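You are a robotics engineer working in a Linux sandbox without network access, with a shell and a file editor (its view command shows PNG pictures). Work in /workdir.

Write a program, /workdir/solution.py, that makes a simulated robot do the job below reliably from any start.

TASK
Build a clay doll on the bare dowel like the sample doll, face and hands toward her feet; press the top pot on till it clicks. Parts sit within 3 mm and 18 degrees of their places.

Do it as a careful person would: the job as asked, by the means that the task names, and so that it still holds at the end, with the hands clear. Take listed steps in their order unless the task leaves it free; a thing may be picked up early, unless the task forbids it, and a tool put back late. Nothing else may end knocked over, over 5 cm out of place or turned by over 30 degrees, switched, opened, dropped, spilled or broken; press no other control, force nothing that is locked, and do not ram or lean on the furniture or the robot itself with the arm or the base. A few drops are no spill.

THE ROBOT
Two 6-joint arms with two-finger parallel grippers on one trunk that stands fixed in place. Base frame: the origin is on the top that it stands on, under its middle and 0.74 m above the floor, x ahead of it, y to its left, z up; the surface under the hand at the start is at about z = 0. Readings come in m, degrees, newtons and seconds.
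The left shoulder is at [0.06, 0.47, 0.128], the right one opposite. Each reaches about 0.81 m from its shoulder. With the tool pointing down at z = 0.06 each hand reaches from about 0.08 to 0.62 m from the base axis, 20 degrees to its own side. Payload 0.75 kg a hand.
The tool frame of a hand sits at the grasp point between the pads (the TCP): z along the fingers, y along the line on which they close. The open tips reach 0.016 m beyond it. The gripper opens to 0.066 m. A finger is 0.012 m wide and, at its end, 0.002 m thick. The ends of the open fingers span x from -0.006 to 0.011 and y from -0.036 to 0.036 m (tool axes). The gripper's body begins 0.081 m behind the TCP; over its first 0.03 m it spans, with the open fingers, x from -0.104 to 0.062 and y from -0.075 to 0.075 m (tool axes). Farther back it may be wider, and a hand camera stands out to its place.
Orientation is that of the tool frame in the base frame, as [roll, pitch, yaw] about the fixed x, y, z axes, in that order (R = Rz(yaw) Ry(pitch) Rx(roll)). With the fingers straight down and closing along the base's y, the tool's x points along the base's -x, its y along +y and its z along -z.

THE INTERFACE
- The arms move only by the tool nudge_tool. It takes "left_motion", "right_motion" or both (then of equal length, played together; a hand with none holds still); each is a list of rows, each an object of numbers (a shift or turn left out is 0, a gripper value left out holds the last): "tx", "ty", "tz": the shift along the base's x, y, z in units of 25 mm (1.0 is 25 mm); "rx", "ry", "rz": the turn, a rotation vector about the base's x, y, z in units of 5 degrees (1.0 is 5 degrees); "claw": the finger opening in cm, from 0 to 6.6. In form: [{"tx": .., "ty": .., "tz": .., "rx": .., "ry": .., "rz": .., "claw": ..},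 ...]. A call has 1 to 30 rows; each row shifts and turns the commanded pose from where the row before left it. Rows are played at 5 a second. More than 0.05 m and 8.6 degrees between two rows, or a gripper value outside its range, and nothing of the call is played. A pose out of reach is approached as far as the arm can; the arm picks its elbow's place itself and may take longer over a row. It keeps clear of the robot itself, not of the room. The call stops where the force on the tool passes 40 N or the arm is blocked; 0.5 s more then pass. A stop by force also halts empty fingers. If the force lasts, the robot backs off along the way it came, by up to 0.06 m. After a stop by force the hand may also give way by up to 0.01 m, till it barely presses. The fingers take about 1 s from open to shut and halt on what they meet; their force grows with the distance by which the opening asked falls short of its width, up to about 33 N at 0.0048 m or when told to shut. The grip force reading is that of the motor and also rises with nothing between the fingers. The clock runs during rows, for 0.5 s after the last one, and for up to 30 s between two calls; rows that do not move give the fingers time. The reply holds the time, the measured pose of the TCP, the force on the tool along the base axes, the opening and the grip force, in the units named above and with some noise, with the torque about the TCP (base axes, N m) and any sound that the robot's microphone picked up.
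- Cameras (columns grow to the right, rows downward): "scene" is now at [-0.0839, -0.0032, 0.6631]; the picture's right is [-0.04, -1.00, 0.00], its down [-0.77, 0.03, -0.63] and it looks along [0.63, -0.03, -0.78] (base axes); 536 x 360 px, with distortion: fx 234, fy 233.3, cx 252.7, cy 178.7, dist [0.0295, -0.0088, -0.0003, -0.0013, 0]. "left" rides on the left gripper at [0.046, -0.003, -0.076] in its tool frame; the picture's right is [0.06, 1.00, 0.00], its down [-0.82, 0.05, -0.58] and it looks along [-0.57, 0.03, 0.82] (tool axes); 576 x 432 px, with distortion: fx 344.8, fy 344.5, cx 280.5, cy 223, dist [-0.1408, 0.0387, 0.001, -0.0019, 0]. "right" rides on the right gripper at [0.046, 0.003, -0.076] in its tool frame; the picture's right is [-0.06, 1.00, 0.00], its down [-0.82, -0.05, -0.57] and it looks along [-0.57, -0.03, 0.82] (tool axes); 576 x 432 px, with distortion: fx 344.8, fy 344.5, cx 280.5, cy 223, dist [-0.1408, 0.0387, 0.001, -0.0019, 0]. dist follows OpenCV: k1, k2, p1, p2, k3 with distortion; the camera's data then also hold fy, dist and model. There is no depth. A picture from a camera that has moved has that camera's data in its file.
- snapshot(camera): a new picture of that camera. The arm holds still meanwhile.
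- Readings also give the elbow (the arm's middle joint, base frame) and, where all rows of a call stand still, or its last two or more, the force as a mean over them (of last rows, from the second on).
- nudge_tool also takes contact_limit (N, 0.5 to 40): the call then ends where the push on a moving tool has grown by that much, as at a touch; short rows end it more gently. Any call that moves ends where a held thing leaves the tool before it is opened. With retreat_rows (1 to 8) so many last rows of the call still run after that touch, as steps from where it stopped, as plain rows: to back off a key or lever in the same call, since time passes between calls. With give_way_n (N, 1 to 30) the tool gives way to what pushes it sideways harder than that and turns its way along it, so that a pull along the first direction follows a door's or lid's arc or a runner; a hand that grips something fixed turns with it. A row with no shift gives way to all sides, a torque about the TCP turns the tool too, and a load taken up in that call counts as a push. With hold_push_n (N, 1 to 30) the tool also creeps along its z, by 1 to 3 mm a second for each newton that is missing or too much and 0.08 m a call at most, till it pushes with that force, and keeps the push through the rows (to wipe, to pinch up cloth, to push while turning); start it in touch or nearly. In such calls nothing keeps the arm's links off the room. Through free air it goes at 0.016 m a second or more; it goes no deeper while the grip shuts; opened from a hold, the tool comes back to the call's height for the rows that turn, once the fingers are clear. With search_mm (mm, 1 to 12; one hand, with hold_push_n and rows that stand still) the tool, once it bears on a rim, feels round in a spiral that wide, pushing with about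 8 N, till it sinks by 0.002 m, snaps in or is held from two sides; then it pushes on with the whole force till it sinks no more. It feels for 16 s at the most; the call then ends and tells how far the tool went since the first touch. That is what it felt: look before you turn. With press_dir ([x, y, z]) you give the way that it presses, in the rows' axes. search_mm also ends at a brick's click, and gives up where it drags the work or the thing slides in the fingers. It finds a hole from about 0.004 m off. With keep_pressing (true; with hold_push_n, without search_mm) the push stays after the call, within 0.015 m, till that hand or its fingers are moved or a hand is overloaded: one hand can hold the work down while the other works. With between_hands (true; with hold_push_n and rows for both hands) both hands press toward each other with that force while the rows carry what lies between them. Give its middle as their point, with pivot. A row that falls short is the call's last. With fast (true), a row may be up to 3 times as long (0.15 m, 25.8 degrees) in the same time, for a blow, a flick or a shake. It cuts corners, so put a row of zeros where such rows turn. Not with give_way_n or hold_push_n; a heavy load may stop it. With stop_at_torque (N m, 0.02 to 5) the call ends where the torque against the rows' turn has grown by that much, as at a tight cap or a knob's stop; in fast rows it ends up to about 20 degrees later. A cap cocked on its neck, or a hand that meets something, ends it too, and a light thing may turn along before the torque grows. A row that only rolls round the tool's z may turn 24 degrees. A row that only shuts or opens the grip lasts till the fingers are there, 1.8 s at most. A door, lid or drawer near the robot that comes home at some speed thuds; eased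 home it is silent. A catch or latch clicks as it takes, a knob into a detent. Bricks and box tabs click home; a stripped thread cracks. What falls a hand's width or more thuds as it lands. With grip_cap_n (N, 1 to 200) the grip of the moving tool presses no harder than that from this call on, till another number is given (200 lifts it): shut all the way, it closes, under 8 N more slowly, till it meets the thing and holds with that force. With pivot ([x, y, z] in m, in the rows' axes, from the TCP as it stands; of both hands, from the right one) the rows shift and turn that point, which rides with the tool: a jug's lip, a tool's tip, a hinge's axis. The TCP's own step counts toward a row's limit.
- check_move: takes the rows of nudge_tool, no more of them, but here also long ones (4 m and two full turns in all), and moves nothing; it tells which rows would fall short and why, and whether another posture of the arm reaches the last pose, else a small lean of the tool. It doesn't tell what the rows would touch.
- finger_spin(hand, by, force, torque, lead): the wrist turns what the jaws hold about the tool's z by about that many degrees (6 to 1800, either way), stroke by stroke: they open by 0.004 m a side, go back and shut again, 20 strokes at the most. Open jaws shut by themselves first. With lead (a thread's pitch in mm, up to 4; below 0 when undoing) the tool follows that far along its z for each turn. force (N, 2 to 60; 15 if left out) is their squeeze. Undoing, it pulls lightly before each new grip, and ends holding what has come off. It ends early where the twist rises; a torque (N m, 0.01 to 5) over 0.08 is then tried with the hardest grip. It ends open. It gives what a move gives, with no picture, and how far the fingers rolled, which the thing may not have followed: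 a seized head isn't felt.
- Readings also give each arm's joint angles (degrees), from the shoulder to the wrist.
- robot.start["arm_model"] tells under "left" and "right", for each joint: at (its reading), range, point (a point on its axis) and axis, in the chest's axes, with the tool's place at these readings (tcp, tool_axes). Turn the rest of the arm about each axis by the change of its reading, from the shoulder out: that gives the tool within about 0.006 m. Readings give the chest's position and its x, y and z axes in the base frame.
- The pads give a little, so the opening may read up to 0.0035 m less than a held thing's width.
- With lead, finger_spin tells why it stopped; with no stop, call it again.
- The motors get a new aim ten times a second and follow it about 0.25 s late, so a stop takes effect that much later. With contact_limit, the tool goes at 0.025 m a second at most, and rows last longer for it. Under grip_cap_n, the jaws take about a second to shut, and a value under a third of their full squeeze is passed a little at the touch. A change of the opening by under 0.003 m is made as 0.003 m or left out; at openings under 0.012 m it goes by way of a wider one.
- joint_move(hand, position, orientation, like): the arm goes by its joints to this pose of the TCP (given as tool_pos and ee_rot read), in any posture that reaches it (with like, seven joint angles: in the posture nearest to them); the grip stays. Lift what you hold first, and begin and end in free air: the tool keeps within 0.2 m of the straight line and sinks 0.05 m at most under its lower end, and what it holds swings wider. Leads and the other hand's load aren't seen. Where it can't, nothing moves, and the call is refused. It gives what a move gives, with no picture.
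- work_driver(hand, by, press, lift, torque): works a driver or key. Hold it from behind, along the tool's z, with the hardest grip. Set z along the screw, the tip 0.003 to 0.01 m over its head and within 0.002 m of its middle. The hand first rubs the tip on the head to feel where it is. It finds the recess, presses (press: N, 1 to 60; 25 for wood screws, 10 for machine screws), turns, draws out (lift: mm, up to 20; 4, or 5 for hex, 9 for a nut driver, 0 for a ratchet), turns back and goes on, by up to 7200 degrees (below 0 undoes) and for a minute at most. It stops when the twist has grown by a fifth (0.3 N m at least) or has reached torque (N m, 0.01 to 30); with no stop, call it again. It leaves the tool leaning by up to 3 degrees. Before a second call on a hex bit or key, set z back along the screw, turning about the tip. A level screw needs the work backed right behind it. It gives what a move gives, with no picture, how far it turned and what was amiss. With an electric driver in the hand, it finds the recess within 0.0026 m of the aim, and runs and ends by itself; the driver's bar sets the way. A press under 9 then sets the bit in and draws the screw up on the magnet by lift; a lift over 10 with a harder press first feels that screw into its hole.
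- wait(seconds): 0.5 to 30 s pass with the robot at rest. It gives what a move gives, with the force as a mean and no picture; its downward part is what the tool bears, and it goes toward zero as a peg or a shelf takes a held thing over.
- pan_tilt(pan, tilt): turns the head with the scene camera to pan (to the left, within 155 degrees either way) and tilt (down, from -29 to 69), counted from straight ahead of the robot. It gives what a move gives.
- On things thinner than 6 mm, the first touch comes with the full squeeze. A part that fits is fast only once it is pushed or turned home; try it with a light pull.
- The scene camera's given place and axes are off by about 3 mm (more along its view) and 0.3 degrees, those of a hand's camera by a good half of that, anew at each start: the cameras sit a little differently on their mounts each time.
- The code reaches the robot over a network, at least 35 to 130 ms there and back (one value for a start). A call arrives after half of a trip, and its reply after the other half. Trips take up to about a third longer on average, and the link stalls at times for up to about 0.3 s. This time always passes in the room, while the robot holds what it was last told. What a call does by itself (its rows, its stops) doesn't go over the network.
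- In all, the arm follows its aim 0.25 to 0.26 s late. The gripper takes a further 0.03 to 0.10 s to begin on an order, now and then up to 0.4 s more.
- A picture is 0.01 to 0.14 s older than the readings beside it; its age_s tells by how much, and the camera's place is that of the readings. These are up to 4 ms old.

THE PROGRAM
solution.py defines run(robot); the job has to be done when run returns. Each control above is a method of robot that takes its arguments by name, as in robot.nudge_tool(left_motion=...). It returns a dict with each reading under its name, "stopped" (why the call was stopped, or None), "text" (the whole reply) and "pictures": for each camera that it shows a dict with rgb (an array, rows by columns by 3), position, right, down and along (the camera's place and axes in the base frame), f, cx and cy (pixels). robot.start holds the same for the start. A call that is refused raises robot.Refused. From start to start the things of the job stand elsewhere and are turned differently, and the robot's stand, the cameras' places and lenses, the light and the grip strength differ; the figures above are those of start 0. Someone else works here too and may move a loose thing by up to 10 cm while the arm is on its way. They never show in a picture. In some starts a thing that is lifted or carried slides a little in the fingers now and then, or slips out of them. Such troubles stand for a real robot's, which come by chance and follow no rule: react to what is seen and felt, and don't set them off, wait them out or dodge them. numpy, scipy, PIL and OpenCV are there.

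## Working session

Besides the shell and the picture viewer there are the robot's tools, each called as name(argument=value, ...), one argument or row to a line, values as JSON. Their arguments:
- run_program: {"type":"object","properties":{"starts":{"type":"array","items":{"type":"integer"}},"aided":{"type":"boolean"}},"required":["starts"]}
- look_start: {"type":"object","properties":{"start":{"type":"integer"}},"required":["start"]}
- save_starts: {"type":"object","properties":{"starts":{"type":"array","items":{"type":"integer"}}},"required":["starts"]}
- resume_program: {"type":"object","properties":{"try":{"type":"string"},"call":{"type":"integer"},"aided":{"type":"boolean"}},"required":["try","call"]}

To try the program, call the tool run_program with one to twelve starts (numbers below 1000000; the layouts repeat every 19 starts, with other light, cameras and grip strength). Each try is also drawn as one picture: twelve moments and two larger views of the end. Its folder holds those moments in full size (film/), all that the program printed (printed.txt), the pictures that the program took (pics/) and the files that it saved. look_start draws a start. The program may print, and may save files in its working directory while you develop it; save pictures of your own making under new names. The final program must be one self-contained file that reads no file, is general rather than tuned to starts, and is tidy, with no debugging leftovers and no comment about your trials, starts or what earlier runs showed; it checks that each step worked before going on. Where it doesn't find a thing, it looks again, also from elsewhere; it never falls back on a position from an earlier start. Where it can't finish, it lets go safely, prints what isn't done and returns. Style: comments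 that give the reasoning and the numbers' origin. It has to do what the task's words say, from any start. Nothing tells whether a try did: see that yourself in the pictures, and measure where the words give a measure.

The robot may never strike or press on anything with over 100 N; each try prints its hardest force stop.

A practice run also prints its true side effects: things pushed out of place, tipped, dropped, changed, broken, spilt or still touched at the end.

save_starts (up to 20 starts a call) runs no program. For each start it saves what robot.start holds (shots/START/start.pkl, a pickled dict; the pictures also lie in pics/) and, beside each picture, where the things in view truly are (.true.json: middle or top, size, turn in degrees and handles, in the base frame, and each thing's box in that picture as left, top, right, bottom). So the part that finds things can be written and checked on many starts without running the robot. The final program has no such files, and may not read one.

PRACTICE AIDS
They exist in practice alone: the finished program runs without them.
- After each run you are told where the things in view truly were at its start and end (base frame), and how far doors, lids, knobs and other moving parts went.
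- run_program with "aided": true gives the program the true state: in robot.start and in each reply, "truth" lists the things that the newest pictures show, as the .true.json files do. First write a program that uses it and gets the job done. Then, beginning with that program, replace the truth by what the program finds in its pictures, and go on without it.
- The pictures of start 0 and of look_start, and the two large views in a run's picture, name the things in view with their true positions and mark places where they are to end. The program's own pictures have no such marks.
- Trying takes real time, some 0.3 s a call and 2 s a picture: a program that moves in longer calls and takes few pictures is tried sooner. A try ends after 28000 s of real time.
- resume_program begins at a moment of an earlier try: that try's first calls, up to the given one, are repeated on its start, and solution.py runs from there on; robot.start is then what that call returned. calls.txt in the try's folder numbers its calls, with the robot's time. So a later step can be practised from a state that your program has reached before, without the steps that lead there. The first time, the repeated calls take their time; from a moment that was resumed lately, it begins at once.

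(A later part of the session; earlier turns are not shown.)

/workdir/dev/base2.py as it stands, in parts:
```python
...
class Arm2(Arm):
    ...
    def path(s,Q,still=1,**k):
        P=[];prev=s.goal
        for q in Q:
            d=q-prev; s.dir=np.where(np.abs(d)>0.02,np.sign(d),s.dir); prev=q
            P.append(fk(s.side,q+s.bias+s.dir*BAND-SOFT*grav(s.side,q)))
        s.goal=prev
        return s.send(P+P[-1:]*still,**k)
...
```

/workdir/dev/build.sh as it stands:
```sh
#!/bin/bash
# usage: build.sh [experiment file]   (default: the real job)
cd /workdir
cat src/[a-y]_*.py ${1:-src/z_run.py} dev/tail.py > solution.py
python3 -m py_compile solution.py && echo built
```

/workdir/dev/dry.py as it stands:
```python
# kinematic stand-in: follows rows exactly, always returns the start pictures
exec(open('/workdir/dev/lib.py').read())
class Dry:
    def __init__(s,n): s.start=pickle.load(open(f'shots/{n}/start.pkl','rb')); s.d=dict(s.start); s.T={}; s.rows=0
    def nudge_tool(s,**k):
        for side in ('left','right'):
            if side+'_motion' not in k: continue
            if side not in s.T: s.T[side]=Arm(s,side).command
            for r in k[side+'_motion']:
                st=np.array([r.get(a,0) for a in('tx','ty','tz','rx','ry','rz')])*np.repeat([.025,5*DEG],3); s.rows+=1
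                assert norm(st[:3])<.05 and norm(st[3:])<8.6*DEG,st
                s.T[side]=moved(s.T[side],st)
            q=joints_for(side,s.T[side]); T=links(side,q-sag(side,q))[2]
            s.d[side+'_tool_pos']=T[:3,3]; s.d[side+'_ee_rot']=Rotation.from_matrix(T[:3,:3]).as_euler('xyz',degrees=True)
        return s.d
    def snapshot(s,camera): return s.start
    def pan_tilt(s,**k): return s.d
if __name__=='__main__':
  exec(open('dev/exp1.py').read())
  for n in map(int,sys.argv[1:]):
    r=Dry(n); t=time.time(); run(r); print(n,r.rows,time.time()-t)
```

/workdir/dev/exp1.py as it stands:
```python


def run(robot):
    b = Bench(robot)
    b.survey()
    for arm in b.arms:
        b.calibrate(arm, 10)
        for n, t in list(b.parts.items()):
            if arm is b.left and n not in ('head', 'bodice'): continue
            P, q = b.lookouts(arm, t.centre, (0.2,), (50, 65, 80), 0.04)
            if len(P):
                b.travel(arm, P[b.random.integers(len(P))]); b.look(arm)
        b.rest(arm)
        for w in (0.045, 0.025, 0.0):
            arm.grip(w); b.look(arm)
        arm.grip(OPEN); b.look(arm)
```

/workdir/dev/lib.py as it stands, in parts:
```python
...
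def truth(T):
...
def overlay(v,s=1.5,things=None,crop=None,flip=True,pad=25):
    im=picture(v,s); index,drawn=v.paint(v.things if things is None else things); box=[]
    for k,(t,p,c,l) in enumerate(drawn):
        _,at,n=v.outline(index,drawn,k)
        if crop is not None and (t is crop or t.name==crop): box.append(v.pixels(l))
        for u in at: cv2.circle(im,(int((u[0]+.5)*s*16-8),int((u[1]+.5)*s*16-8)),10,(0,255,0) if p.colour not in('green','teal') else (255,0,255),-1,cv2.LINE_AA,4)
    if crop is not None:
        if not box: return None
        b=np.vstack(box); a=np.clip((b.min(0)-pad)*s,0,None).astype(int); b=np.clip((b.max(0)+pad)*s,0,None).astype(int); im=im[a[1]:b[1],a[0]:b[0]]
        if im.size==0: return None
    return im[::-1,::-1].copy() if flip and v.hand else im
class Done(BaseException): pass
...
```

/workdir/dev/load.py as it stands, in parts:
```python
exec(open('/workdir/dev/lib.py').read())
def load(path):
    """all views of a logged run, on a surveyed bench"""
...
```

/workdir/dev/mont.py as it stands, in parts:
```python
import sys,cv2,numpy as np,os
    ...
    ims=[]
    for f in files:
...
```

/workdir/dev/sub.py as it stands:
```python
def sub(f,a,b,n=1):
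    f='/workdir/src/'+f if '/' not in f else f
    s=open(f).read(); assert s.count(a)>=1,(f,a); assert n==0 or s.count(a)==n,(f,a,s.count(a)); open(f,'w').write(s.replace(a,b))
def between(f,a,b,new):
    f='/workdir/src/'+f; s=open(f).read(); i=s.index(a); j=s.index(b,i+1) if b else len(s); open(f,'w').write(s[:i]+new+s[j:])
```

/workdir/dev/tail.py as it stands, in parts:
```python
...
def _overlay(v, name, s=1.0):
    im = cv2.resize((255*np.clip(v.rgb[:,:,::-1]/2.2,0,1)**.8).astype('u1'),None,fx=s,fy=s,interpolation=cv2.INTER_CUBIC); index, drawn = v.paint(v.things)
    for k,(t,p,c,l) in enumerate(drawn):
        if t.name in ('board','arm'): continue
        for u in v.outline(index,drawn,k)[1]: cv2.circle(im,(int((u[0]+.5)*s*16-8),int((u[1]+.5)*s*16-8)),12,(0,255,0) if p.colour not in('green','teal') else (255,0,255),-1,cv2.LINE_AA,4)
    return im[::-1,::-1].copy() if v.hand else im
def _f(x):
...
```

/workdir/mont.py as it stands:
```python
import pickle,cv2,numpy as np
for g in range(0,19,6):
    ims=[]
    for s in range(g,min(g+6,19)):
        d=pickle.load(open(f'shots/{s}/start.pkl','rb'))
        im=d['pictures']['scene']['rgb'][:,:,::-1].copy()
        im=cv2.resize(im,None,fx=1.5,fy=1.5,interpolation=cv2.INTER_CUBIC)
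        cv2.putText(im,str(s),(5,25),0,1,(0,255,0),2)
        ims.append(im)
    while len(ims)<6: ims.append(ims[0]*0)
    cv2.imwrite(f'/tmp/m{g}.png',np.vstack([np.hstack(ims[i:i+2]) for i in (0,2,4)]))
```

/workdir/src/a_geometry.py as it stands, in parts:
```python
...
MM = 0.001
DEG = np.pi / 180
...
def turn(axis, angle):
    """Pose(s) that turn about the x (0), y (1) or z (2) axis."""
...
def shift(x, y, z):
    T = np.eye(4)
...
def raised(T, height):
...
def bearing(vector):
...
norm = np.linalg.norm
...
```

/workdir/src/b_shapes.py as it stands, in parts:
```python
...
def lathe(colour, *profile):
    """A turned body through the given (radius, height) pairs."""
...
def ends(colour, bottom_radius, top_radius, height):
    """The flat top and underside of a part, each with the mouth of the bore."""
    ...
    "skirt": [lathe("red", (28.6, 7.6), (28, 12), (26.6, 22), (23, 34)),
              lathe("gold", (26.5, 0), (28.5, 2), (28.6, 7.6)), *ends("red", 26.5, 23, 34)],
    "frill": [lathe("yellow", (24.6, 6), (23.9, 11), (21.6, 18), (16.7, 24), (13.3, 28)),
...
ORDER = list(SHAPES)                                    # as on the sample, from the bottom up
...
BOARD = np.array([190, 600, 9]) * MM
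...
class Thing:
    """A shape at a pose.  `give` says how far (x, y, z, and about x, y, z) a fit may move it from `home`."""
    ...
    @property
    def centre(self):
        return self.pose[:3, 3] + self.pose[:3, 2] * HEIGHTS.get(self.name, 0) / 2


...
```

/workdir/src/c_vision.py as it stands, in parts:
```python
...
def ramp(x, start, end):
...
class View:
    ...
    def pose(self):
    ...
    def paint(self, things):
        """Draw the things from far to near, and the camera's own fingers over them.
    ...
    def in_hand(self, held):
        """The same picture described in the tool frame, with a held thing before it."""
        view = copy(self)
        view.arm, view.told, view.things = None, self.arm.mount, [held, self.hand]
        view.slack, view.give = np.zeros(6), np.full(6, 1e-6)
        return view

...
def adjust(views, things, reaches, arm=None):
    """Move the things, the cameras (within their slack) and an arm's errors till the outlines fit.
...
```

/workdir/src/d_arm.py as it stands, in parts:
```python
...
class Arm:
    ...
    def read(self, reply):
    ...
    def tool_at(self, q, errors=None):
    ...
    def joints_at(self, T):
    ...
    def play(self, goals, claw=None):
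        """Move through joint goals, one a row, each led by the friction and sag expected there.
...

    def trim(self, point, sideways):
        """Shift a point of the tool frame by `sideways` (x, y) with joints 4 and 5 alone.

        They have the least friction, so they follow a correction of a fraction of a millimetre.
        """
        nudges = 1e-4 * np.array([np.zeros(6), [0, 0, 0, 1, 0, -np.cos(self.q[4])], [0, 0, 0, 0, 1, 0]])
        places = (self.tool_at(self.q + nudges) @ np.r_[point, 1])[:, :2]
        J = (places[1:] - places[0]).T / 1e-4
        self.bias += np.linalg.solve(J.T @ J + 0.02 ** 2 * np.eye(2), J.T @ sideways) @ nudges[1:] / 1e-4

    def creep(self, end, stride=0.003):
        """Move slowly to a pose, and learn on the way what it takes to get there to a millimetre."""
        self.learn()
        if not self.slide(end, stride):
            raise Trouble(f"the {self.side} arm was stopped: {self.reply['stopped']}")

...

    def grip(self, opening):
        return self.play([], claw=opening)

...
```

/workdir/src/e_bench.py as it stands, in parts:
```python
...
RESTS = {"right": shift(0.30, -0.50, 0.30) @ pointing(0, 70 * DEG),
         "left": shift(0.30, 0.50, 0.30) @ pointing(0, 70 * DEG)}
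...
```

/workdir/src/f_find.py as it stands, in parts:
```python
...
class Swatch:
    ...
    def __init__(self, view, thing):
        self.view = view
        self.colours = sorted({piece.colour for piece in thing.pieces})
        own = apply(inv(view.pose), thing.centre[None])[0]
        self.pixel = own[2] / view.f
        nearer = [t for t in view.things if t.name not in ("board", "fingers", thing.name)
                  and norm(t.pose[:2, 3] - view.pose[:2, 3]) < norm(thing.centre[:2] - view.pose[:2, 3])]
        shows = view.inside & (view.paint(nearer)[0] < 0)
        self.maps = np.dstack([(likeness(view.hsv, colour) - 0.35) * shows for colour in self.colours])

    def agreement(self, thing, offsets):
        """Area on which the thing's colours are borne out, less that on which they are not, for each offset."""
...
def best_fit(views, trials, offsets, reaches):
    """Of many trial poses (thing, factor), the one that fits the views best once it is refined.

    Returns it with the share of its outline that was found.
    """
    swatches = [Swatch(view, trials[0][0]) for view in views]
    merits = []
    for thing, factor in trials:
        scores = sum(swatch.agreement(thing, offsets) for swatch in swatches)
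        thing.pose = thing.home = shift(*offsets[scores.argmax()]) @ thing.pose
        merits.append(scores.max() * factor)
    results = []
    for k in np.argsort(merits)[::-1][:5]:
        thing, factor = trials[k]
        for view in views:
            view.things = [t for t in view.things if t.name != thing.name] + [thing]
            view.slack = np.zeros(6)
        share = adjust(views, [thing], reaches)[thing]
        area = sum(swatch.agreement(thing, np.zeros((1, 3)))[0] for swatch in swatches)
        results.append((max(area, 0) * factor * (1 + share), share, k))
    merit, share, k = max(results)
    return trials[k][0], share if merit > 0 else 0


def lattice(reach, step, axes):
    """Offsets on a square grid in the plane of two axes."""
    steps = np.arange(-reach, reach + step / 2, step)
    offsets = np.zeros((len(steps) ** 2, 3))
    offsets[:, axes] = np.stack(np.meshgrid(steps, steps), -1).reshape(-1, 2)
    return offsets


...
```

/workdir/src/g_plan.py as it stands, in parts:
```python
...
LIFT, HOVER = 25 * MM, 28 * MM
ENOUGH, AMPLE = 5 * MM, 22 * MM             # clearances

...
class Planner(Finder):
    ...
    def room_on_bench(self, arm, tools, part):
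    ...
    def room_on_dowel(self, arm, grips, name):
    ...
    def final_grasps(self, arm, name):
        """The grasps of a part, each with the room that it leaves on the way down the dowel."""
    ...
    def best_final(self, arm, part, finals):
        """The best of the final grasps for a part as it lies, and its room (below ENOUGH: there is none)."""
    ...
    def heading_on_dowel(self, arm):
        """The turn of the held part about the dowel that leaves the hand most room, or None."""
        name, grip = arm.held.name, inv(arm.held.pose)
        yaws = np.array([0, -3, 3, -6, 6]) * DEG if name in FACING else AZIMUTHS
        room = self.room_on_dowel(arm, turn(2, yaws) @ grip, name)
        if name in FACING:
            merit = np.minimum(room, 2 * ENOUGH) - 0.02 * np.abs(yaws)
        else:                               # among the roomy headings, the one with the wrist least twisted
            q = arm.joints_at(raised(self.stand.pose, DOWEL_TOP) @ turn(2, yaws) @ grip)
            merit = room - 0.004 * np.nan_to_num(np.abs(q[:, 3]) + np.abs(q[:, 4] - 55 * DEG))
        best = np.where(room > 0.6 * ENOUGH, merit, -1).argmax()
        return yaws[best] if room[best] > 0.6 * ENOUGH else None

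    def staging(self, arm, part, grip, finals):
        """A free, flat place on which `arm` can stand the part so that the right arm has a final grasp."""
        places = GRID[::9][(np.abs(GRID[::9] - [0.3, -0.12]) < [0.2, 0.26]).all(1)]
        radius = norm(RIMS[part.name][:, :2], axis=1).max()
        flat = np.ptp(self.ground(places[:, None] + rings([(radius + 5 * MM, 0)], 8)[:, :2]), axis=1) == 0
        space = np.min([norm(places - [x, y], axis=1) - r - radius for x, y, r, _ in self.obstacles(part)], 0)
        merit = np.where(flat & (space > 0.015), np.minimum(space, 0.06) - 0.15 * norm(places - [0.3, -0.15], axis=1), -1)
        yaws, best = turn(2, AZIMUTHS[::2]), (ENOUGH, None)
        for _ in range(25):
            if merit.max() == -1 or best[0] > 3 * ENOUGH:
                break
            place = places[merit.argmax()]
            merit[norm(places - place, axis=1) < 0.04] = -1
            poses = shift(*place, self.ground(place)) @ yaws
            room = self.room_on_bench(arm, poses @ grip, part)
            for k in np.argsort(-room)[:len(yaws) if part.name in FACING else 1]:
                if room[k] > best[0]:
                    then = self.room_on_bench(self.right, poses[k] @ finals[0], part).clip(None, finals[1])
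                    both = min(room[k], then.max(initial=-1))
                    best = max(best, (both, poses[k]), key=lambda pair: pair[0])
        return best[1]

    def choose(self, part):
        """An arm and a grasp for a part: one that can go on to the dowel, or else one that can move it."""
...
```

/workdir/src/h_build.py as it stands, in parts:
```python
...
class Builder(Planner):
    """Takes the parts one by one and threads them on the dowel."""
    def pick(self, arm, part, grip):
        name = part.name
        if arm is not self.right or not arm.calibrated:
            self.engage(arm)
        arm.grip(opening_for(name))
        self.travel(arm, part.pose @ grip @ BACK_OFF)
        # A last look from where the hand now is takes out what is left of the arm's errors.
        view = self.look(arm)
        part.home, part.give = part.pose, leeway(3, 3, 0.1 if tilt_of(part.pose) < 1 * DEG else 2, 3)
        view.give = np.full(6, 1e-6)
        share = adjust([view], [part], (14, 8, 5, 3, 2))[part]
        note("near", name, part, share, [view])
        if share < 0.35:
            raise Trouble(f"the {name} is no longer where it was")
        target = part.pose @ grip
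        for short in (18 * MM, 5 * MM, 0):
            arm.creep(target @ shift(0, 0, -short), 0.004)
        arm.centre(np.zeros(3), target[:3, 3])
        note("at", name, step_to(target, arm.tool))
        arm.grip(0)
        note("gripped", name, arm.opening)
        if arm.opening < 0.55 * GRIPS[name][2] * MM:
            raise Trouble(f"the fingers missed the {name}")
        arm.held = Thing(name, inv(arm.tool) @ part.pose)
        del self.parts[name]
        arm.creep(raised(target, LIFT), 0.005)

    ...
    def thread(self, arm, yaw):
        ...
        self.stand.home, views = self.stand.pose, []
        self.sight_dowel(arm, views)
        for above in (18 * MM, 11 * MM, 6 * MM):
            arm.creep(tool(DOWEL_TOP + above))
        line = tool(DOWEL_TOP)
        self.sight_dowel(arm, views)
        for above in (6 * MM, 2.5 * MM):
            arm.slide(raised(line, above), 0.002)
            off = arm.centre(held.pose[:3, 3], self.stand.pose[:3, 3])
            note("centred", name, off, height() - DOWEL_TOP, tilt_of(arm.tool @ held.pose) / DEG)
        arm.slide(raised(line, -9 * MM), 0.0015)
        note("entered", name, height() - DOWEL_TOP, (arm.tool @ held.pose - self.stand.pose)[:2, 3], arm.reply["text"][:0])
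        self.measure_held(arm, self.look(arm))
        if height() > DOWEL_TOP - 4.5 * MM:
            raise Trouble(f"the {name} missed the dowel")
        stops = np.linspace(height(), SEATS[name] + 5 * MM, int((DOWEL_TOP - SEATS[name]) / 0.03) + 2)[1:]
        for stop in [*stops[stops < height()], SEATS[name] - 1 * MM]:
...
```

```bash
cd /workdir && ls src && cat > dev/t_plan.py <<'E'
exec(open('/workdir/dev/dry.py').read().split("if __name__")[0])
def bench(n):
    r=Dry(n); b=Builder(r)
    f=(glob.glob(f'shots/{n}/pics/*scene*.true.json') or glob.glob(f'shots/{n}/*scene*.true.json'))[0]
    T=json.load(open(f)); T=truth(T if isinstance(T,list) else T['things'])
    if 'stand' not in T or 'board' not in T or 'sample' not in T:
        c=T['sample'].pose[:3,3] if 'sample' in T else T['stand'].pose[:3,3]+[0,.235,0]
        T.setdefault('stand',Thing('stand',shift(*(c-[0,.235,0])))); T.setdefault('sample',Thing('sample',shift(*c))); T['board']=Thing('board',shift(c[0]+.04,c[1]-.235,0))
    b.board=Thing('board',shift(*T['board'].pose[:2,3],0)); b.stand=T['stand']; b.sample=T['sample']
    b.parts={k:T[k] for k in ORDER if k in T}
    for t in b.parts.values():
        if t.tilt>=2: t.pose[2,3]=BOARD[2]
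    for a in b.arms: a.q=a.goal=a.joints_at(RESTS[a.side]); a.calibrated=True
    return b
if __name__=='__main__':
  for n in map(int,sys.argv[1:]):
    b=bench(n); out=[]; t0=time.time()
    for name in ORDER:
        if name in b.parts:
            p=b.parts[name]
            try:
                arm,g=b.choose(p); fin=b.final_grasps(b.right,name); _,room=b.best_final(b.right,p,fin)
                out.append('%s %s%s p%.0f h%.0f r%.0f'%(name[:3],arm.side[0].upper(),'' if room>ENOUGH else '*',np.arcsin(-g[2,2])/DEG,bearing((p.pose@g)[:,2])/DEG,room/MM))
            except Trouble as e: out.append(name[:3]+' NONE(%d)'%len(b.final_grasps(b.right,name)[0]))
            del b.parts[name]
        b.stacked+=1
    print(n,np.round(b.stand.pose[:2,3],2),'%.0fs'%(time.time()-t0),' | '.join(out))
E
python3 dev/t_plan.py $(seq 0 18)
```

```text
a_geometry.py
b_shapes.py
c_vision.py
d_arm.py
e_bench.py
f_find.py
g_plan.py
h_build.py
z_run.py
0 [0.34 0.03] 1s ski R p35 h-67 r21 | fri R p35 h18 r21 | bod NONE(5) | nec R p55 h70 r19 | hea R p50 h-11 r22 | pad L* p81 h36 r-1000 | lar R p50 h118 r22 | sma R p60 h-52 r22
1 [0.24 0.03] 2s ski R p35 h149 r16 | fri L* p66 h-109 r-1000 | bod R p45 h26 r10 | nec R p66 h15 r13 | hea L* p90 h-67 r-1000 | pad R p73 h11 r20 | lar R p50 h83 r22 | sma R p60 h-23 r22
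2 [ 0.24 -0.07] 2s ski R p38 h-2 r12 | fri R* p66 h129 r-1000 | bod R* p60 h48 r-1000 | nec R p55 h108 r19 | hea R p66 h69 r19 | pad R p55 h6 r22 | lar R p50 h10 r22 | sma R p60 h123 r22
3 [ 0.24 -0.02] 2s ski R p38 h142 r9 | fri R p35 h-4 r6 | bod R* p73 h90 r-1000 | nec R p55 h128 r19 | hea R p50 h3 r22 | pad R p55 h-24 r22 | lar R p50 h19 r22 | sma R p60 h140 r22
4 [0.34 0.03] 1s ski R p35 h82 r15 | fri R p38 h108 r15 | bod R* p66 h-58 r-16 | nec R p55 h-25 r19 | hea R p50 h50 r22 | pad R p55 h-48 r22 | lar R p50 h87 r22 | sma R p60 h-166 r22
5 [0.18 0.03] 12s ski R p38 h91 r14 | fri R* p66 h160 r-1000 | bod NONE(0) | nec R p55 h-180 r19 | hea R p35 h101 r19 | pad R p55 h13 r22 | lar R p55 h100 r22 | sma R p60 h93 r22
6 [0.34 0.03] 1s ski R p35 h-37 r13 | fri L* p66 h-133 r-1000 | bod R* p66 h36 r-1000 | nec R p55 h106 r19 | hea R* p60 h35 r-1000 | pad R p55 h12 r22 | lar R p50 h87 r22 | sma R p60 h88 r22
7 [0.24 0.03] 2s ski R p38 h119 r13 | fri R p38 h102 r15 | bod R* p73 h41 r-1000 | nec R p55 h79 r19 | hea R* p60 h31 r-1000 | pad R p55 h116 r22 | lar R p55 h100 r22 | sma R p60 h95 r22
8 [0.18 0.03] 13s ski R p38 h107 r14 | fri R p35 h117 r12 | bod NONE(0) | nec R p55 h90 r19 | hea R* p38 h132 r-1000 | pad R p55 h-38 r22 | lar R p41 h108 r8 | sma R p60 h110 r22
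9 [0.28 0.03] 2s ski R p38 h43 r14 | fri R p38 h-1 r15 | bod R p55 h1 r6 | nec R p55 h127 r19 | hea L* p66 h-87 r-1000 | pad R p66 h11 r18 | lar R p50 h10 r22 | sma R p60 h-98 r22
10 [0.34 0.03] 2s ski R p35 h75 r12 | fri L* p81 h44 r-1000 | bod R p45 h7 r21 | nec R p60 h88 r19 | hea R p66 h-50 r17 | pad L* p73 h65 r-1000 | lar R p50 h119 r22 | sma R p60 h-1 r22
11 [0.18 0.03] 12s ski R p38 h132 r14 | fri R p35 h130 r17 | bod NONE(0) | nec R p55 h130 r19 | hea L* p66 h-160 r-1000 | pad R* p90 h166 r-1000 | lar R p50 h126 r22 | sma R p60 h0 r22
12 [ 0.19 -0.07] 2s ski R p38 h119 r13 | fri R p38 h145 r14 | bod R p50 h157 r14 | nec R p38 h53 r7 | hea R p50 h85 r22 | pad R p55 h88 r22 | lar R p50 h43 r22 | sma NONE(432)
13 [ 0.24 -0.02] 2s ski R p38 h106 r14 | fri R p38 h133 r15 | bod R* p66 h57 r-1000 | nec R p55 h-0 r16 | hea R p41 h53 r17 | pad R p55 h-36 r22 | lar R p50 h96 r22 | sma R p60 h-34 r22
14 [ 0.28 -0.02] 2s ski R p35 h135 r13 | fri R p35 h18 r12 | bod R* p66 h-11 r-1000 | nec R p55 h123 r19 | hea R* p60 h30 r-11 | pad R p55 h83 r22 | lar R p50 h-46 r22 | sma R p60 h25 r22
15 [0.28 0.03] 2s ski R p35 h-28 r21 | fri R p38 h41 r15 | bod R* p66 h21 r-1000 | nec R p55 h78 r19 | hea R* p50 h42 r-1000 | pad R p55 h1 r22 | lar R p50 h10 r22 | sma R p60 h7 r22
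16 [0.18 0.03] 5s ski R p35 h20 r15 | fri R p35 h142 r17 | bod NONE(0) | nec R p55 h98 r19 | hea R* p81 h74 r-1000 | pad R p55 h-24 r22 | lar R p50 h10 r22 | sma R p60 h68 r22
17 [ 0.28 -0.02] 2s ski R p35 h137 r21 | fri R p38 h111 r14 | bod R* p73 h55 r-1000 | nec R p55 h88 r19 | hea R p45 h84 r15 | pad R p55 h176 r22 | lar R p50 h83 r22 | sma R p60 h13 r22
18 [ 0.18 -0.02] 5s ski R p38 h141 r14 | fri R* p66 h19 r-10 | bod NONE(0) | nec R p55 h111 r19 | hea R p60 h-167 r22 | pad R p55 h72 r22 | lar R p50 h94 r22 | sma R p60 h-15 r22
```

run_program(
  starts=[3,15],
  aided=true,
)

```text
start 3: the program ran to its end; ended at 94 s after 45 calls; force stops 0; side effects: none; picture: runs/013_start3/film.png
truly, at the start (base frame, m): doll skirt middle [0.106, -0.061, 0.017], turned -78.0 degrees; doll frill middle [0.279, -0.139, 0.023], turned 156.0 degrees; doll bodice middle [0.077, -0.165, 0.018], turned -180.0 degrees; doll necklace middle [0.348, -0.011, 0.014], turned 148.0 degrees; doll head middle [0.263, -0.218, 0.027], turned -47.0 degrees; pot pad middle [0.14, -0.188, 0.005], turned 126.0 degrees; large water pot middle [0.355, -0.126, 0.025], turned 159.0 degrees; small water pot middle [0.415, -0.282, 0.013], turned -70.0 degrees; sample doll middle [0.238, 0.215, 0.122], turned 90.0 degrees; doll stand middle [0.235, -0.02, 0.115], turned 90.0 degrees; narrow project board middle [0.275, -0.02, 0.005], turned 90.0 degrees
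truly, at the end (base frame, m): doll skirt middle [0.106, -0.061, 0.017], turned -78.0 degrees; doll bodice middle [0.077, -0.165, 0.018], turned -180.0 degrees; doll necklace middle [0.348, -0.011, 0.014], turned 148.0 degrees; pot pad middle [0.14, -0.188, 0.005], turned 126.0 degrees; large water pot middle [0.355, -0.126, 0.025], turned 159.0 degrees; small water pot middle [0.415, -0.282, 0.013], turned -70.0 degrees; doll stand middle [0.235, -0.02, 0.115], turned 90.0 degrees; narrow project board middle [0.275, -0.02, 0.005], turned 90.0 degrees; sample doll middle [0.238, 0.215, 0.122], turned 90.0 degrees
Traceback (most recent call last):
  File "solution.py", line 1474, in run
    try: _run(r)
         ~~~~^^^
  File "solution.py", line 1421, in run
    builder.add(name)
    ~~~~~~~~~~~^^^^^^
  File "solution.py", line 1404, in add
    part = self.locate(name)
  File "solution.py", line 1140, in locate
    raise Trouble(f"the {name} could not be made out")
<run_path>.Trouble: the skirt could not be made out

calls 46 cpu 9

start 15: the program ran to its end; ended at 92 s after 44 calls; force stops 0; side effects: none; picture: runs/013_start15/film.png
truly, at the start (base frame, m): doll skirt middle [0.256, -0.163, 0.026], turned 72.0 degrees; doll frill middle [0.168, -0.03, 0.014], turned 171.0 degrees; doll bodice middle [0.345, -0.187, 0.027], turned -69.0 degrees; doll necklace middle [0.377, -0.032, 0.014], turned 78.0 degrees; doll head middle [0.463, 0.101, 0.018], turned -48.0 degrees; pot pad middle [0.454, -0.125, 0.005], turned 111.0 degrees; large water pot middle [0.28, -0.07, 0.025], turned 90.0 degrees; small water pot middle [0.483, 0.006, 0.013], turned 97.0 degrees; sample doll middle [0.288, 0.265, 0.122], turned 90.0 degrees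; doll stand middle [0.285, 0.03, 0.115], turned 90.0 degrees; narrow project board middle [0.325, 0.03, 0.005], turned 90.0 degrees
truly, at the end (base frame, m): doll skirt middle [0.256, -0.163, 0.026], turned 72.0 degrees; doll frill middle [0.168, -0.03, 0.014], turned 171.0 degrees; doll bodice middle [0.345, -0.187, 0.027], turned -69.0 degrees; doll necklace middle [0.377, -0.032, 0.014], turned 78.0 degrees; doll head middle [0.463, 0.101, 0.018], turned -48.0 degrees; pot pad middle [0.454, -0.125, 0.005], turned 111.0 degrees; large water pot middle [0.28, -0.07, 0.025], turned 90.0 degrees; small water pot middle [0.483, 0.006, 0.013], turned 97.0 degrees; doll stand middle [0.285, 0.03, 0.115], turned 90.0 degrees; narrow project board middle [0.325, 0.03, 0.005], turned 90.0 degrees; sample doll middle [0.288, 0.265, 0.122], turned 90.0 degrees
Traceback (most recent call last):
  File "solution.py", line 1474, in run
    try: _run(r)
         ~~~~^^^
  File "solution.py", line 1421, in run
    builder.add(name)
    ~~~~~~~~~~~^^^^^^
  File "solution.py", line 1404, in add
    part = self.locate(name)
  File "solution.py", line 1140, in locate
    raise Trouble(f"the {name} could not be made out")
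<run_path>.Trouble: the skirt could not be made out

calls 45 cpu 9
```

```bash
cd /workdir && cat runs/013_start3/notes.txt runs/013_start15/notes.txt; ls runs/013_start3; rm -f /tmp/a.png; python3 dev/mont.py /tmp/a.png 4 0.7 $(ls runs/013_start3/n*.jpg | head -4) $(ls runs/013_start15/n*.jpg | head -4)
```

```text
27 posed skirt 0.00 [107.6 -60.0 1.2] tilt 0.0 yaw 4 moved [0.0 0.0 0.0 0.0 0.0 0.0] TRUE [106.0 -61.0 17.0] tilt 0 yaw -168
33 posed skirt 0.00 [109.0 -61.0 1.2] tilt 0.0 yaw 1 moved [0.0 0.0 0.0 0.0 0.0 0.0] TRUE [106.0 -61.0 17.0] tilt 0 yaw -168
39 posed skirt 0.00 [109.0 -60.9 1.2] tilt 0.0 yaw 5 moved [0.0 0.0 0.0 0.0 0.0 0.0] TRUE [106.0 -61.0 17.0] tilt 0 yaw -168
45 posed skirt 0.00 [109.1 -61.0 1.1] tilt 0.0 yaw 3 moved [0.0 0.0 0.0 0.0 0.0 0.0] TRUE [106.0 -61.0 17.0] tilt 0 yaw -168
26 posed skirt 0.00 [251.4 -159.7 10.7] tilt 0.0 yaw -9 moved [0.0 0.0 0.0 0.0 0.0 0.0] TRUE [256.0 -163.0 26.0] tilt 0 yaw -18
32 posed skirt 0.00 [252.9 -161.9 11.2] tilt 0.0 yaw -0 moved [0.0 0.0 0.0 0.0 0.0 0.0] TRUE [256.0 -163.0 26.0] tilt 0 yaw -18
38 posed skirt 0.00 [253.0 -161.8 11.0] tilt 0.0 yaw 0 moved [0.0 0.0 0.0 0.0 0.0 0.0] TRUE [256.0 -163.0 26.0] tilt 0 yaw -18
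44 posed skirt 0.00 [252.9 -161.8 11.3] tilt 0.0 yaw -1 moved [0.0 0.0 0.0 0.0 0.0 0.0] TRUE [256.0 -163.0 26.0] tilt 0 yaw -18
calls.txt
film
film.png
log.pkl
n027_posed_skirt0.jpg
n027_posed_skirt1.jpg
n033_posed_skirt0.jpg
n033_posed_skirt1.jpg
n039_posed_skirt0.jpg
n039_posed_skirt1.jpg
n045_posed_skirt0.jpg
n045_posed_skirt1.jpg
notes.txt
pics
printed.txt
solution.py
```

View /tmp/a.png

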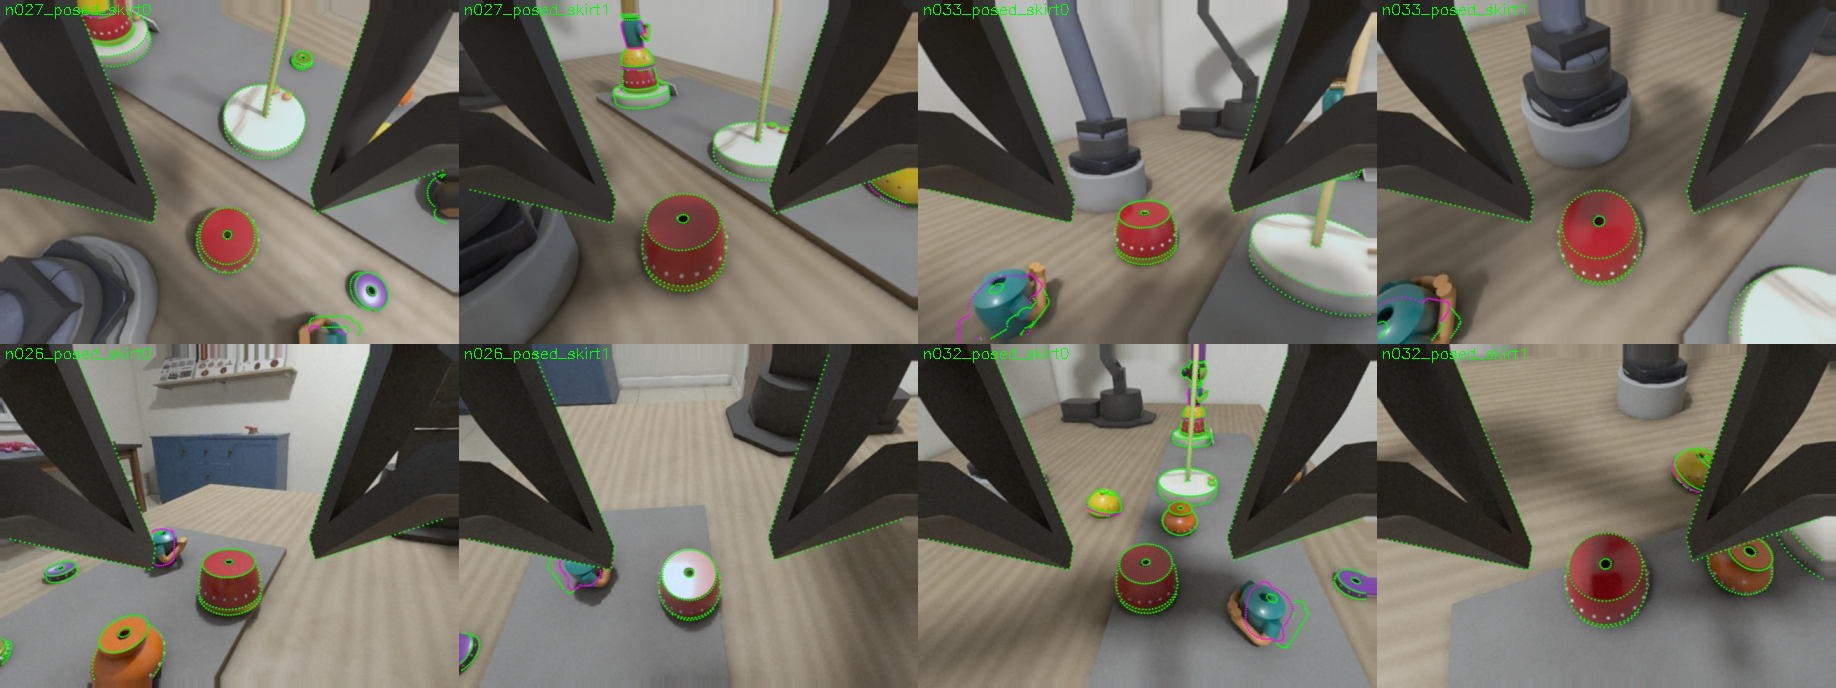

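```bash
cd /workdir && cat > /tmp/e.py <<'E'
import sys; sys.path.insert(0,'/workdir/dev')
from sub import *
between('f_find.py','    results = []\n','def lattice','''
    def refine(thing, reaches):
        for view in views:
            view.things = [t for t in view.things if t.name != thing.name] + [thing]
            view.slack = np.zeros(6)
        return adjust(views, [thing], reaches)[thing]

    results = {}
    for k in np.argsort(merits)[::-1][:5]:
        thing, factor = trials[k]
        share = refine(thing, reaches)
        results[thing] = sum(swatch.agreement(thing, np.zeros((1, 3)))[0] for swatch in swatches) * factor * (1 + share)
    best = max(results, key=results.get)
    return best, refine(best, reaches[-3:]) if results[best] > 0 else 0


''')
sub('f_find.py','''        shows = view.inside & (view.paint(nearer)[0] < 0)
''','''        glare = ramp(view.hsv[..., 1], 0.45, 0.25) * ramp(view.hsv[..., 2], 1.5, 2)       # tells nothing either way
        shows = (view.inside & (view.paint(nearer)[0] < 0)) * (1 - glare)
''')
E
python3 /tmp/e.py; dev/build.sh; cat > dev/n.sh <<'E'
#!/bin/bash
# n.sh run pattern [cols] [scale]: montage of the note pictures
rm -f /tmp/a.png; cd /workdir; python3 dev/mont.py /tmp/a.png ${3:-4} ${4:-0.7} $(ls runs/$1/n*.jpg | grep -E "$2" | head -${5:-16})
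E
chmod +x dev/n.sh
```

```text
built
```

run_program(
  starts=[3,15],
  aided=true,
)

```text
start 3: the program ran to its end; ended at 69 s after 40 calls; force stops 0; side effects: doll skirt is still touched; picture: runs/014_start3/film.png
truly, at the start (base frame, m): doll skirt middle [0.106, -0.061, 0.017], turned -78.0 degrees; doll frill middle [0.279, -0.139, 0.023], turned 156.0 degrees; doll bodice middle [0.077, -0.165, 0.018], turned -180.0 degrees; doll necklace middle [0.348, -0.011, 0.014], turned 148.0 degrees; doll head middle [0.263, -0.218, 0.027], turned -47.0 degrees; pot pad middle [0.14, -0.188, 0.005], turned 126.0 degrees; large water pot middle [0.355, -0.126, 0.025], turned 159.0 degrees; small water pot middle [0.415, -0.282, 0.013], turned -70.0 degrees; sample doll middle [0.238, 0.215, 0.122], turned 90.0 degrees; doll stand middle [0.235, -0.02, 0.115], turned 90.0 degrees; narrow project board middle [0.275, -0.02, 0.005], turned 90.0 degrees
truly, at the end (base frame, m): doll skirt middle [0.106, -0.061, 0.042], turned -78.0 degrees; doll frill middle [0.279, -0.139, 0.023], turned 156.0 degrees; doll bodice middle [0.077, -0.165, 0.018], turned -180.0 degrees; doll necklace middle [0.348, -0.011, 0.014], turned 148.0 degrees; doll head middle [0.263, -0.218, 0.027], turned -47.0 degrees; pot pad middle [0.14, -0.188, 0.005], turned 126.0 degrees; large water pot middle [0.355, -0.126, 0.025], turned 159.0 degrees; doll stand middle [0.235, -0.02, 0.115], turned 90.0 degrees; narrow project board middle [0.275, -0.02, 0.005], turned 90.0 degrees; sample doll middle [0.238, 0.215, 0.122], turned 90.0 degrees
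Traceback (most recent call last):
  File "solution.py", line 1478, in run
    try: _run(r)
         ~~~~^^^
  File "solution.py", line 1425, in run
    builder.add(name)
    ~~~~~~~~~~~^^^^^^
  File "solution.py", line 1417, in add
    self.set_down(arm)
    ~~~~~~~~~~~~~^^^^^
  File "solution.py", line 1346, in set_down
    raise Trouble(f"no place to put the {held.name} down")
<run_path>.Trouble: no place to put the skirt down

calls 41 cpu 7

start 15: the program ran to its end; ended at 62 s after 35 calls; force stops 0; side effects: doll skirt is still touched; picture: runs/014_start15/film.png
truly, at the start (base frame, m): doll skirt middle [0.256, -0.163, 0.026], turned 72.0 degrees; doll frill middle [0.168, -0.03, 0.014], turned 171.0 degrees; doll bodice middle [0.345, -0.187, 0.027], turned -69.0 degrees; doll necklace middle [0.377, -0.032, 0.014], turned 78.0 degrees; doll head middle [0.463, 0.101, 0.018], turned -48.0 degrees; pot pad middle [0.454, -0.125, 0.005], turned 111.0 degrees; large water pot middle [0.28, -0.07, 0.025], turned 90.0 degrees; small water pot middle [0.483, 0.006, 0.013], turned 97.0 degrees; sample doll middle [0.288, 0.265, 0.122], turned 90.0 degrees; doll stand middle [0.285, 0.03, 0.115], turned 90.0 degrees; narrow project board middle [0.325, 0.03, 0.005], turned 90.0 degrees
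truly, at the end (base frame, m): doll skirt middle [0.256, -0.161, 0.05], turned 72.0 degrees; doll frill middle [0.168, -0.03, 0.014], turned 171.0 degrees; doll bodice middle [0.345, -0.187, 0.027], turned -69.0 degrees; doll necklace middle [0.377, -0.032, 0.014], turned 78.0 degrees; doll head middle [0.463, 0.101, 0.018], turned -48.0 degrees; pot pad middle [0.454, -0.125, 0.005], turned 111.0 degrees; large water pot middle [0.28, -0.07, 0.025], turned 90.0 degrees; small water pot middle [0.483, 0.006, 0.013], turned 97.0 degrees; doll stand middle [0.285, 0.03, 0.115], turned 90.0 degrees; narrow project board middle [0.325, 0.03, 0.005], turned 90.0 degrees; sample doll middle [0.288, 0.265, 0.122], turned 90.0 degrees
Traceback (most recent call last):
  File "solution.py", line 1478, in run
    try: _run(r)
         ~~~~^^^
  File "solution.py", line 1425, in run
    builder.add(name)
    ~~~~~~~~~~~^^^^^^
  File "solution.py", line 1417, in add
    self.set_down(arm)
    ~~~~~~~~~~~~~^^^^^
  File "solution.py", line 1346, in set_down
    raise Trouble(f"no place to put the {held.name} down")
<run_path>.Trouble: no place to put the skirt down

calls 36 cpu 7
```

```bash
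cd /workdir && cat runs/014_start3/notes.txt runs/014_start15/notes.txt; rm -f /tmp/a.png; python3 dev/mont.py /tmp/a.png 2 1 $(ls runs/014_start*/n*.jpg | grep -E "near|held")
```

```text
27 posed skirt 0.79 [107.5 -59.9 1.4] tilt 0.0 yaw -4 moved [0.2 0.1 -0.0 -0.0 0.0 -0.8] TRUE [106.0 -61.0 17.0] tilt 0 yaw -168
27 chose skirt right 38.00 145.67
30 near skirt 0.78 [108.3 -59.7 0.6] tilt 0.0 yaw -5 moved [0.8 0.2 -0.8 -0.0 -0.0 -0.2] TRUE [106.0 -61.0 17.0] tilt 0 yaw -168
37 at skirt [0.2 0.4 -1.6 -0.3 -0.5 0.5]
38 gripped skirt 56.70
40 held skirt 0.64 [108.3 -60.5 25.7] tilt 0.1 yaw -6 moved [0.3 1.1 -0.5 0.3 0.1 0.3] TRUE [106.0 -61.0 42.0] tilt 0 yaw -168
26 posed skirt 0.91 [252.1 -159.6 10.7] tilt 0.0 yaw -15 moved [0.2 -0.2 0.1 0.0 0.0 -1.5] TRUE [256.0 -163.0 26.0] tilt 0 yaw -18
26 chose skirt right 35.00 -24.70
29 near skirt 0.73 [251.9 -161.1 10.3] tilt 0.0 yaw -15 moved [-0.1 -1.6 -0.4 -0.0 0.0 -0.2] TRUE [256.0 -163.0 26.0] tilt 0 yaw -18
32 at skirt [0.3 -0.1 -0.5 0.4 -0.3 0.1]
33 gripped skirt 56.40
35 held skirt 0.61 [252.5 -160.1 35.6] tilt 1.3 yaw -15 moved [-1.4 -1.0 0.3 -0.1 -1.4 -0.1] TRUE [256.0 -161.0 50.0] tilt 1 yaw -18
```

View /tmp/a.png

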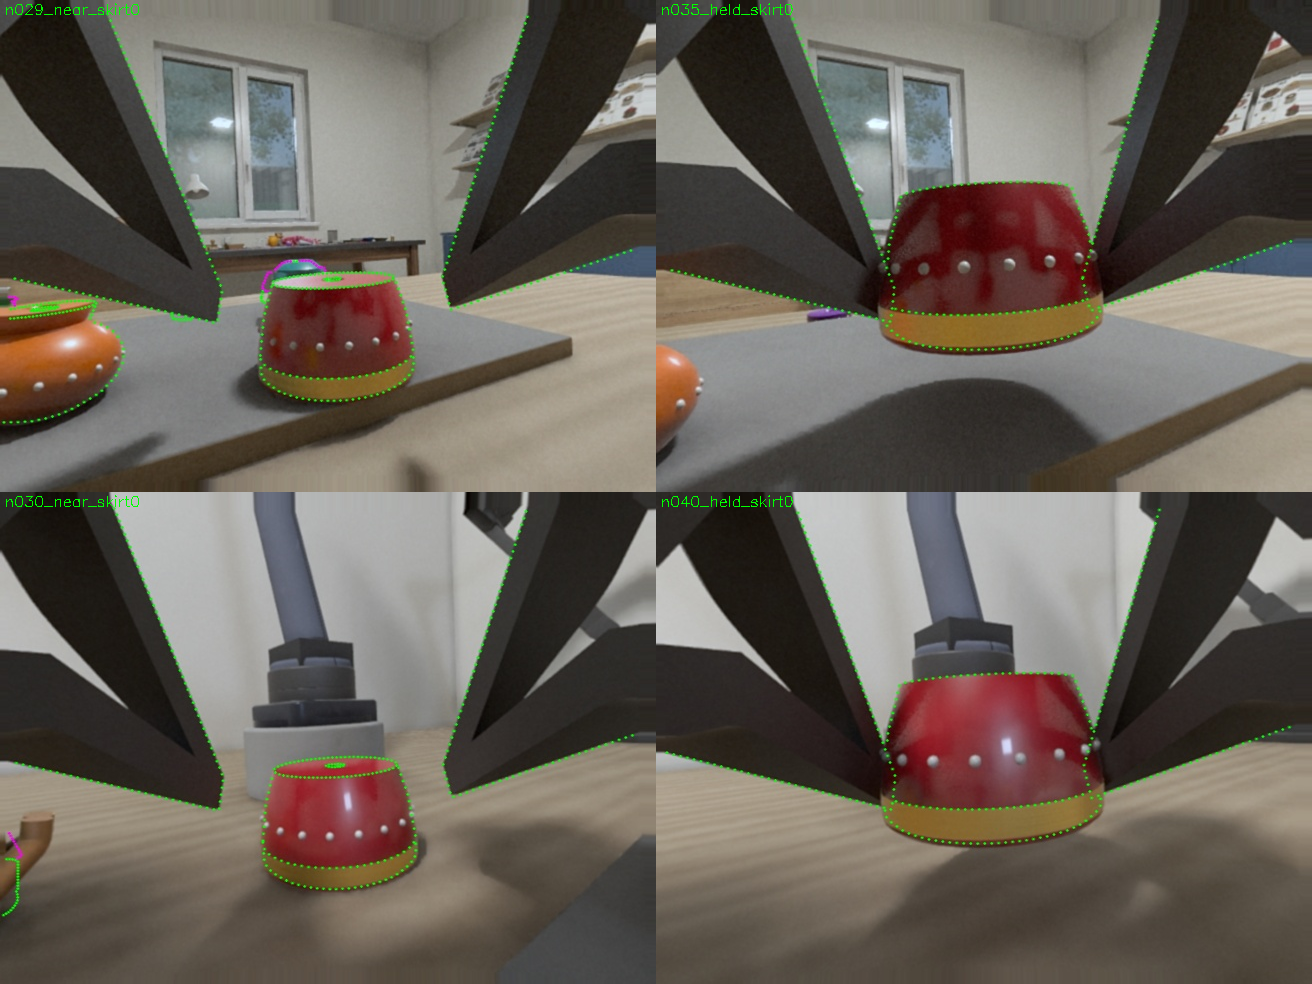

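```bash
cd /workdir && cat > /tmp/e.py <<'E'
import sys; sys.path.insert(0,'/workdir/dev')
from sub import *
sub('b_shapes.py','''              lathe("gold", (26.5, 0), (28.5, 2), (28.6, 7.6)), *ends("red", 26.5, 23, 34)],''','''              lathe("gold", (28.6, 1.8), (28.6, 7.6)), lathe("red", (27, 0), (28.5, 1.8)), *ends("red", 27, 23, 34)],''')
sub('c_vision.py','''        """The same picture described in the tool frame, with a held thing before it."""''','''        """The same picture described in the tool frame; the fingers hide nothing that lies between them."""''')
sub('c_vision.py','view.arm, view.told, view.things = None, self.arm.mount, [held, self.hand]','view.arm, view.hand, view.told, view.things = None, None, self.arm.mount, [held]')
sub('/workdir/dev/tail.py','if v.hand else im','if v.f > 300 else im')
sub('/workdir/dev/lib.py','if flip and v.hand else im','if flip and v.f>300 else im')
between('d_arm.py','    def trim(','    def creep','''    def trim(self, point, place, across):
        """Bring a point of the tool frame to a place, as measured along the two directions `across`.

        Joints 4 and 5 alone do it: they have the least friction, so they follow a correction of a
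        fraction of a millimetre.  Returns how far off the point still is.
        """
        nudges = 1e-4 * np.array([np.zeros(6), [0, 0, 0, 1, 0, -np.cos(self.q[4])], [0, 0, 0, 0, 1, 0]])
        for last in (False, False, False, True):
            offs = (place - (self.tool_at(self.q + nudges) @ np.r_[point, 1])[:, :3]) @ np.transpose(across)
            if last or not 0.4 * MM < norm(offs[0]) < 4 * MM:
                return norm(offs[0])
            J = (offs[0] - offs[1:]).T / 1e-4
            self.bias += np.linalg.solve(J.T @ J + 0.04 ** 2 * np.eye(2), J.T @ offs[0]) @ nudges[1:] / 1e-4
            self.play([self.goal])

''')
between('d_arm.py','    def centre(','    def grip','')
sub('h_build.py','arm.centre(np.zeros(3), target[:3, 3])','arm.trim(np.zeros(3), target[:3, 3], [target[:3, 1], [0, 0, 1]])')
sub('h_build.py','arm.centre(held.pose[:3, 3], self.stand.pose[:3, 3])','arm.trim(held.pose[:3, 3], self.stand.pose[:3, 3], np.eye(3)[:2])')
sub('g_plan.py','''room = self.room_on_dowel(arm, turn(2, yaws) @ grip, name)''','''room = self.room_on_dowel(arm, turn(2, yaws) @ raised(grip, DROP), name)''')
sub('g_plan.py','''room = self.room_on_bench(arm, poses @ grip, part)''','''room = self.room_on_bench(arm, poses @ raised(grip, DROP), part)''')
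sub('g_plan.py','''ENOUGH, AMPLE''','''DROP = 3 * MM                               # a part that hangs high in the fingers may settle by this much
ENOUGH, AMPLE''')
E
python3 /tmp/e.py; dev/build.sh
```

```text
built
```

run_program(
  starts=[3,15],
  aided=true,
)

```text
start 3: the program ran to its end; ended at 89 s after 51 calls; force stops 0; side effects: doll skirt is still touched; picture: runs/015_start3/film.png
truly, at the start (base frame, m): doll skirt middle [0.106, -0.061, 0.017], turned -78.0 degrees; doll frill middle [0.279, -0.139, 0.023], turned 156.0 degrees; doll bodice middle [0.077, -0.165, 0.018], turned -180.0 degrees; doll necklace middle [0.348, -0.011, 0.014], turned 148.0 degrees; doll head middle [0.263, -0.218, 0.027], turned -47.0 degrees; pot pad middle [0.14, -0.188, 0.005], turned 126.0 degrees; large water pot middle [0.355, -0.126, 0.025], turned 159.0 degrees; small water pot middle [0.415, -0.282, 0.013], turned -70.0 degrees; sample doll middle [0.238, 0.215, 0.122], turned 90.0 degrees; doll stand middle [0.235, -0.02, 0.115], turned 90.0 degrees; narrow project board middle [0.275, -0.02, 0.005], turned 90.0 degrees
truly, at the end (base frame, m): doll skirt middle [0.238, -0.018, 0.239], turned 174.0 degrees; doll frill middle [0.279, -0.139, 0.023], turned 156.0 degrees; doll bodice middle [0.077, -0.165, 0.018], turned -180.0 degrees; pot pad middle [0.14, -0.188, 0.005], turned 126.0 degrees; small water pot middle [0.415, -0.282, 0.013], turned -70.0 degrees; doll stand middle [0.235, -0.02, 0.116], turned 90.0 degrees; narrow project board middle [0.275, -0.02, 0.005], turned 90.0 degrees; sample doll middle [0.238, 0.215, 0.122], turned 90.0 degrees
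Traceback (most recent call last):
  File "solution.py", line 1474, in run
    try: _run(r)
         ~~~~^^^
  File "solution.py", line 1421, in run
    builder.add(name)
    ~~~~~~~~~~~^^^^^^
  File "solution.py", line 1412, in add
    return self.thread(arm, yaw)
           ~~~~~~~~~~~^^^^^^^^^^
  File "solution.py", line 1387, in thread
    raise Trouble(f"the {name} missed the dowel")
<run_path>.Trouble: the skirt missed the dowel

calls 52 cpu 8

start 15: the program ran to its end; ended at 571 s after 350 calls; force stops 0; side effects: doll pot is still touched; picture: runs/015_start15/film.png
truly, at the start (base frame, m): doll skirt middle [0.256, -0.163, 0.026], turned 72.0 degrees; doll frill middle [0.168, -0.03, 0.014], turned 171.0 degrees; doll bodice middle [0.345, -0.187, 0.027], turned -69.0 degrees; doll necklace middle [0.377, -0.032, 0.014], turned 78.0 degrees; doll head middle [0.463, 0.101, 0.018], turned -48.0 degrees; pot pad middle [0.454, -0.125, 0.005], turned 111.0 degrees; large water pot middle [0.28, -0.07, 0.025], turned 90.0 degrees; small water pot middle [0.483, 0.006, 0.013], turned 97.0 degrees; sample doll middle [0.288, 0.265, 0.122], turned 90.0 degrees; doll stand middle [0.285, 0.03, 0.115], turned 90.0 degrees; narrow project board middle [0.325, 0.03, 0.005], turned 90.0 degrees
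truly, at the end (base frame, m): doll skirt middle [0.288, 0.032, 0.042], turned 97.0 degrees; doll frill middle [0.288, 0.032, 0.073], turned 155.0 degrees; doll bodice middle [0.294, 0.033, 0.105], turned 96.0 degrees; doll head middle [0.282, 0.032, 0.15], turned 98.0 degrees; pot pad middle [0.289, 0.033, 0.173], turned 172.0 degrees; large water pot middle [0.288, 0.031, 0.235], turned 155.0 degrees; small water pot middle [0.483, 0.006, 0.013], turned 97.0 degrees; doll stand middle [0.288, 0.032, 0.116], turned 90.0 degrees; narrow project board middle [0.325, 0.03, 0.005], turned 90.0 degrees; sample doll middle [0.288, 0.265, 0.122], turned 90.0 degrees
Traceback (most recent call last):
  File "solution.py", line 1474, in run
    try: _run(r)
         ~~~~^^^
  File "solution.py", line 1421, in run
    builder.add(name)
    ~~~~~~~~~~~^^^^^^
  File "solution.py", line 1412, in add
    return self.thread(arm, yaw)
           ~~~~~~~~~~~^^^^^^^^^^
  File "solution.py", line 1387, in thread
    raise Trouble(f"the {name} missed the dowel")
<run_path>.Trouble: the large pot missed the dowel

calls 351 cpu 30
```

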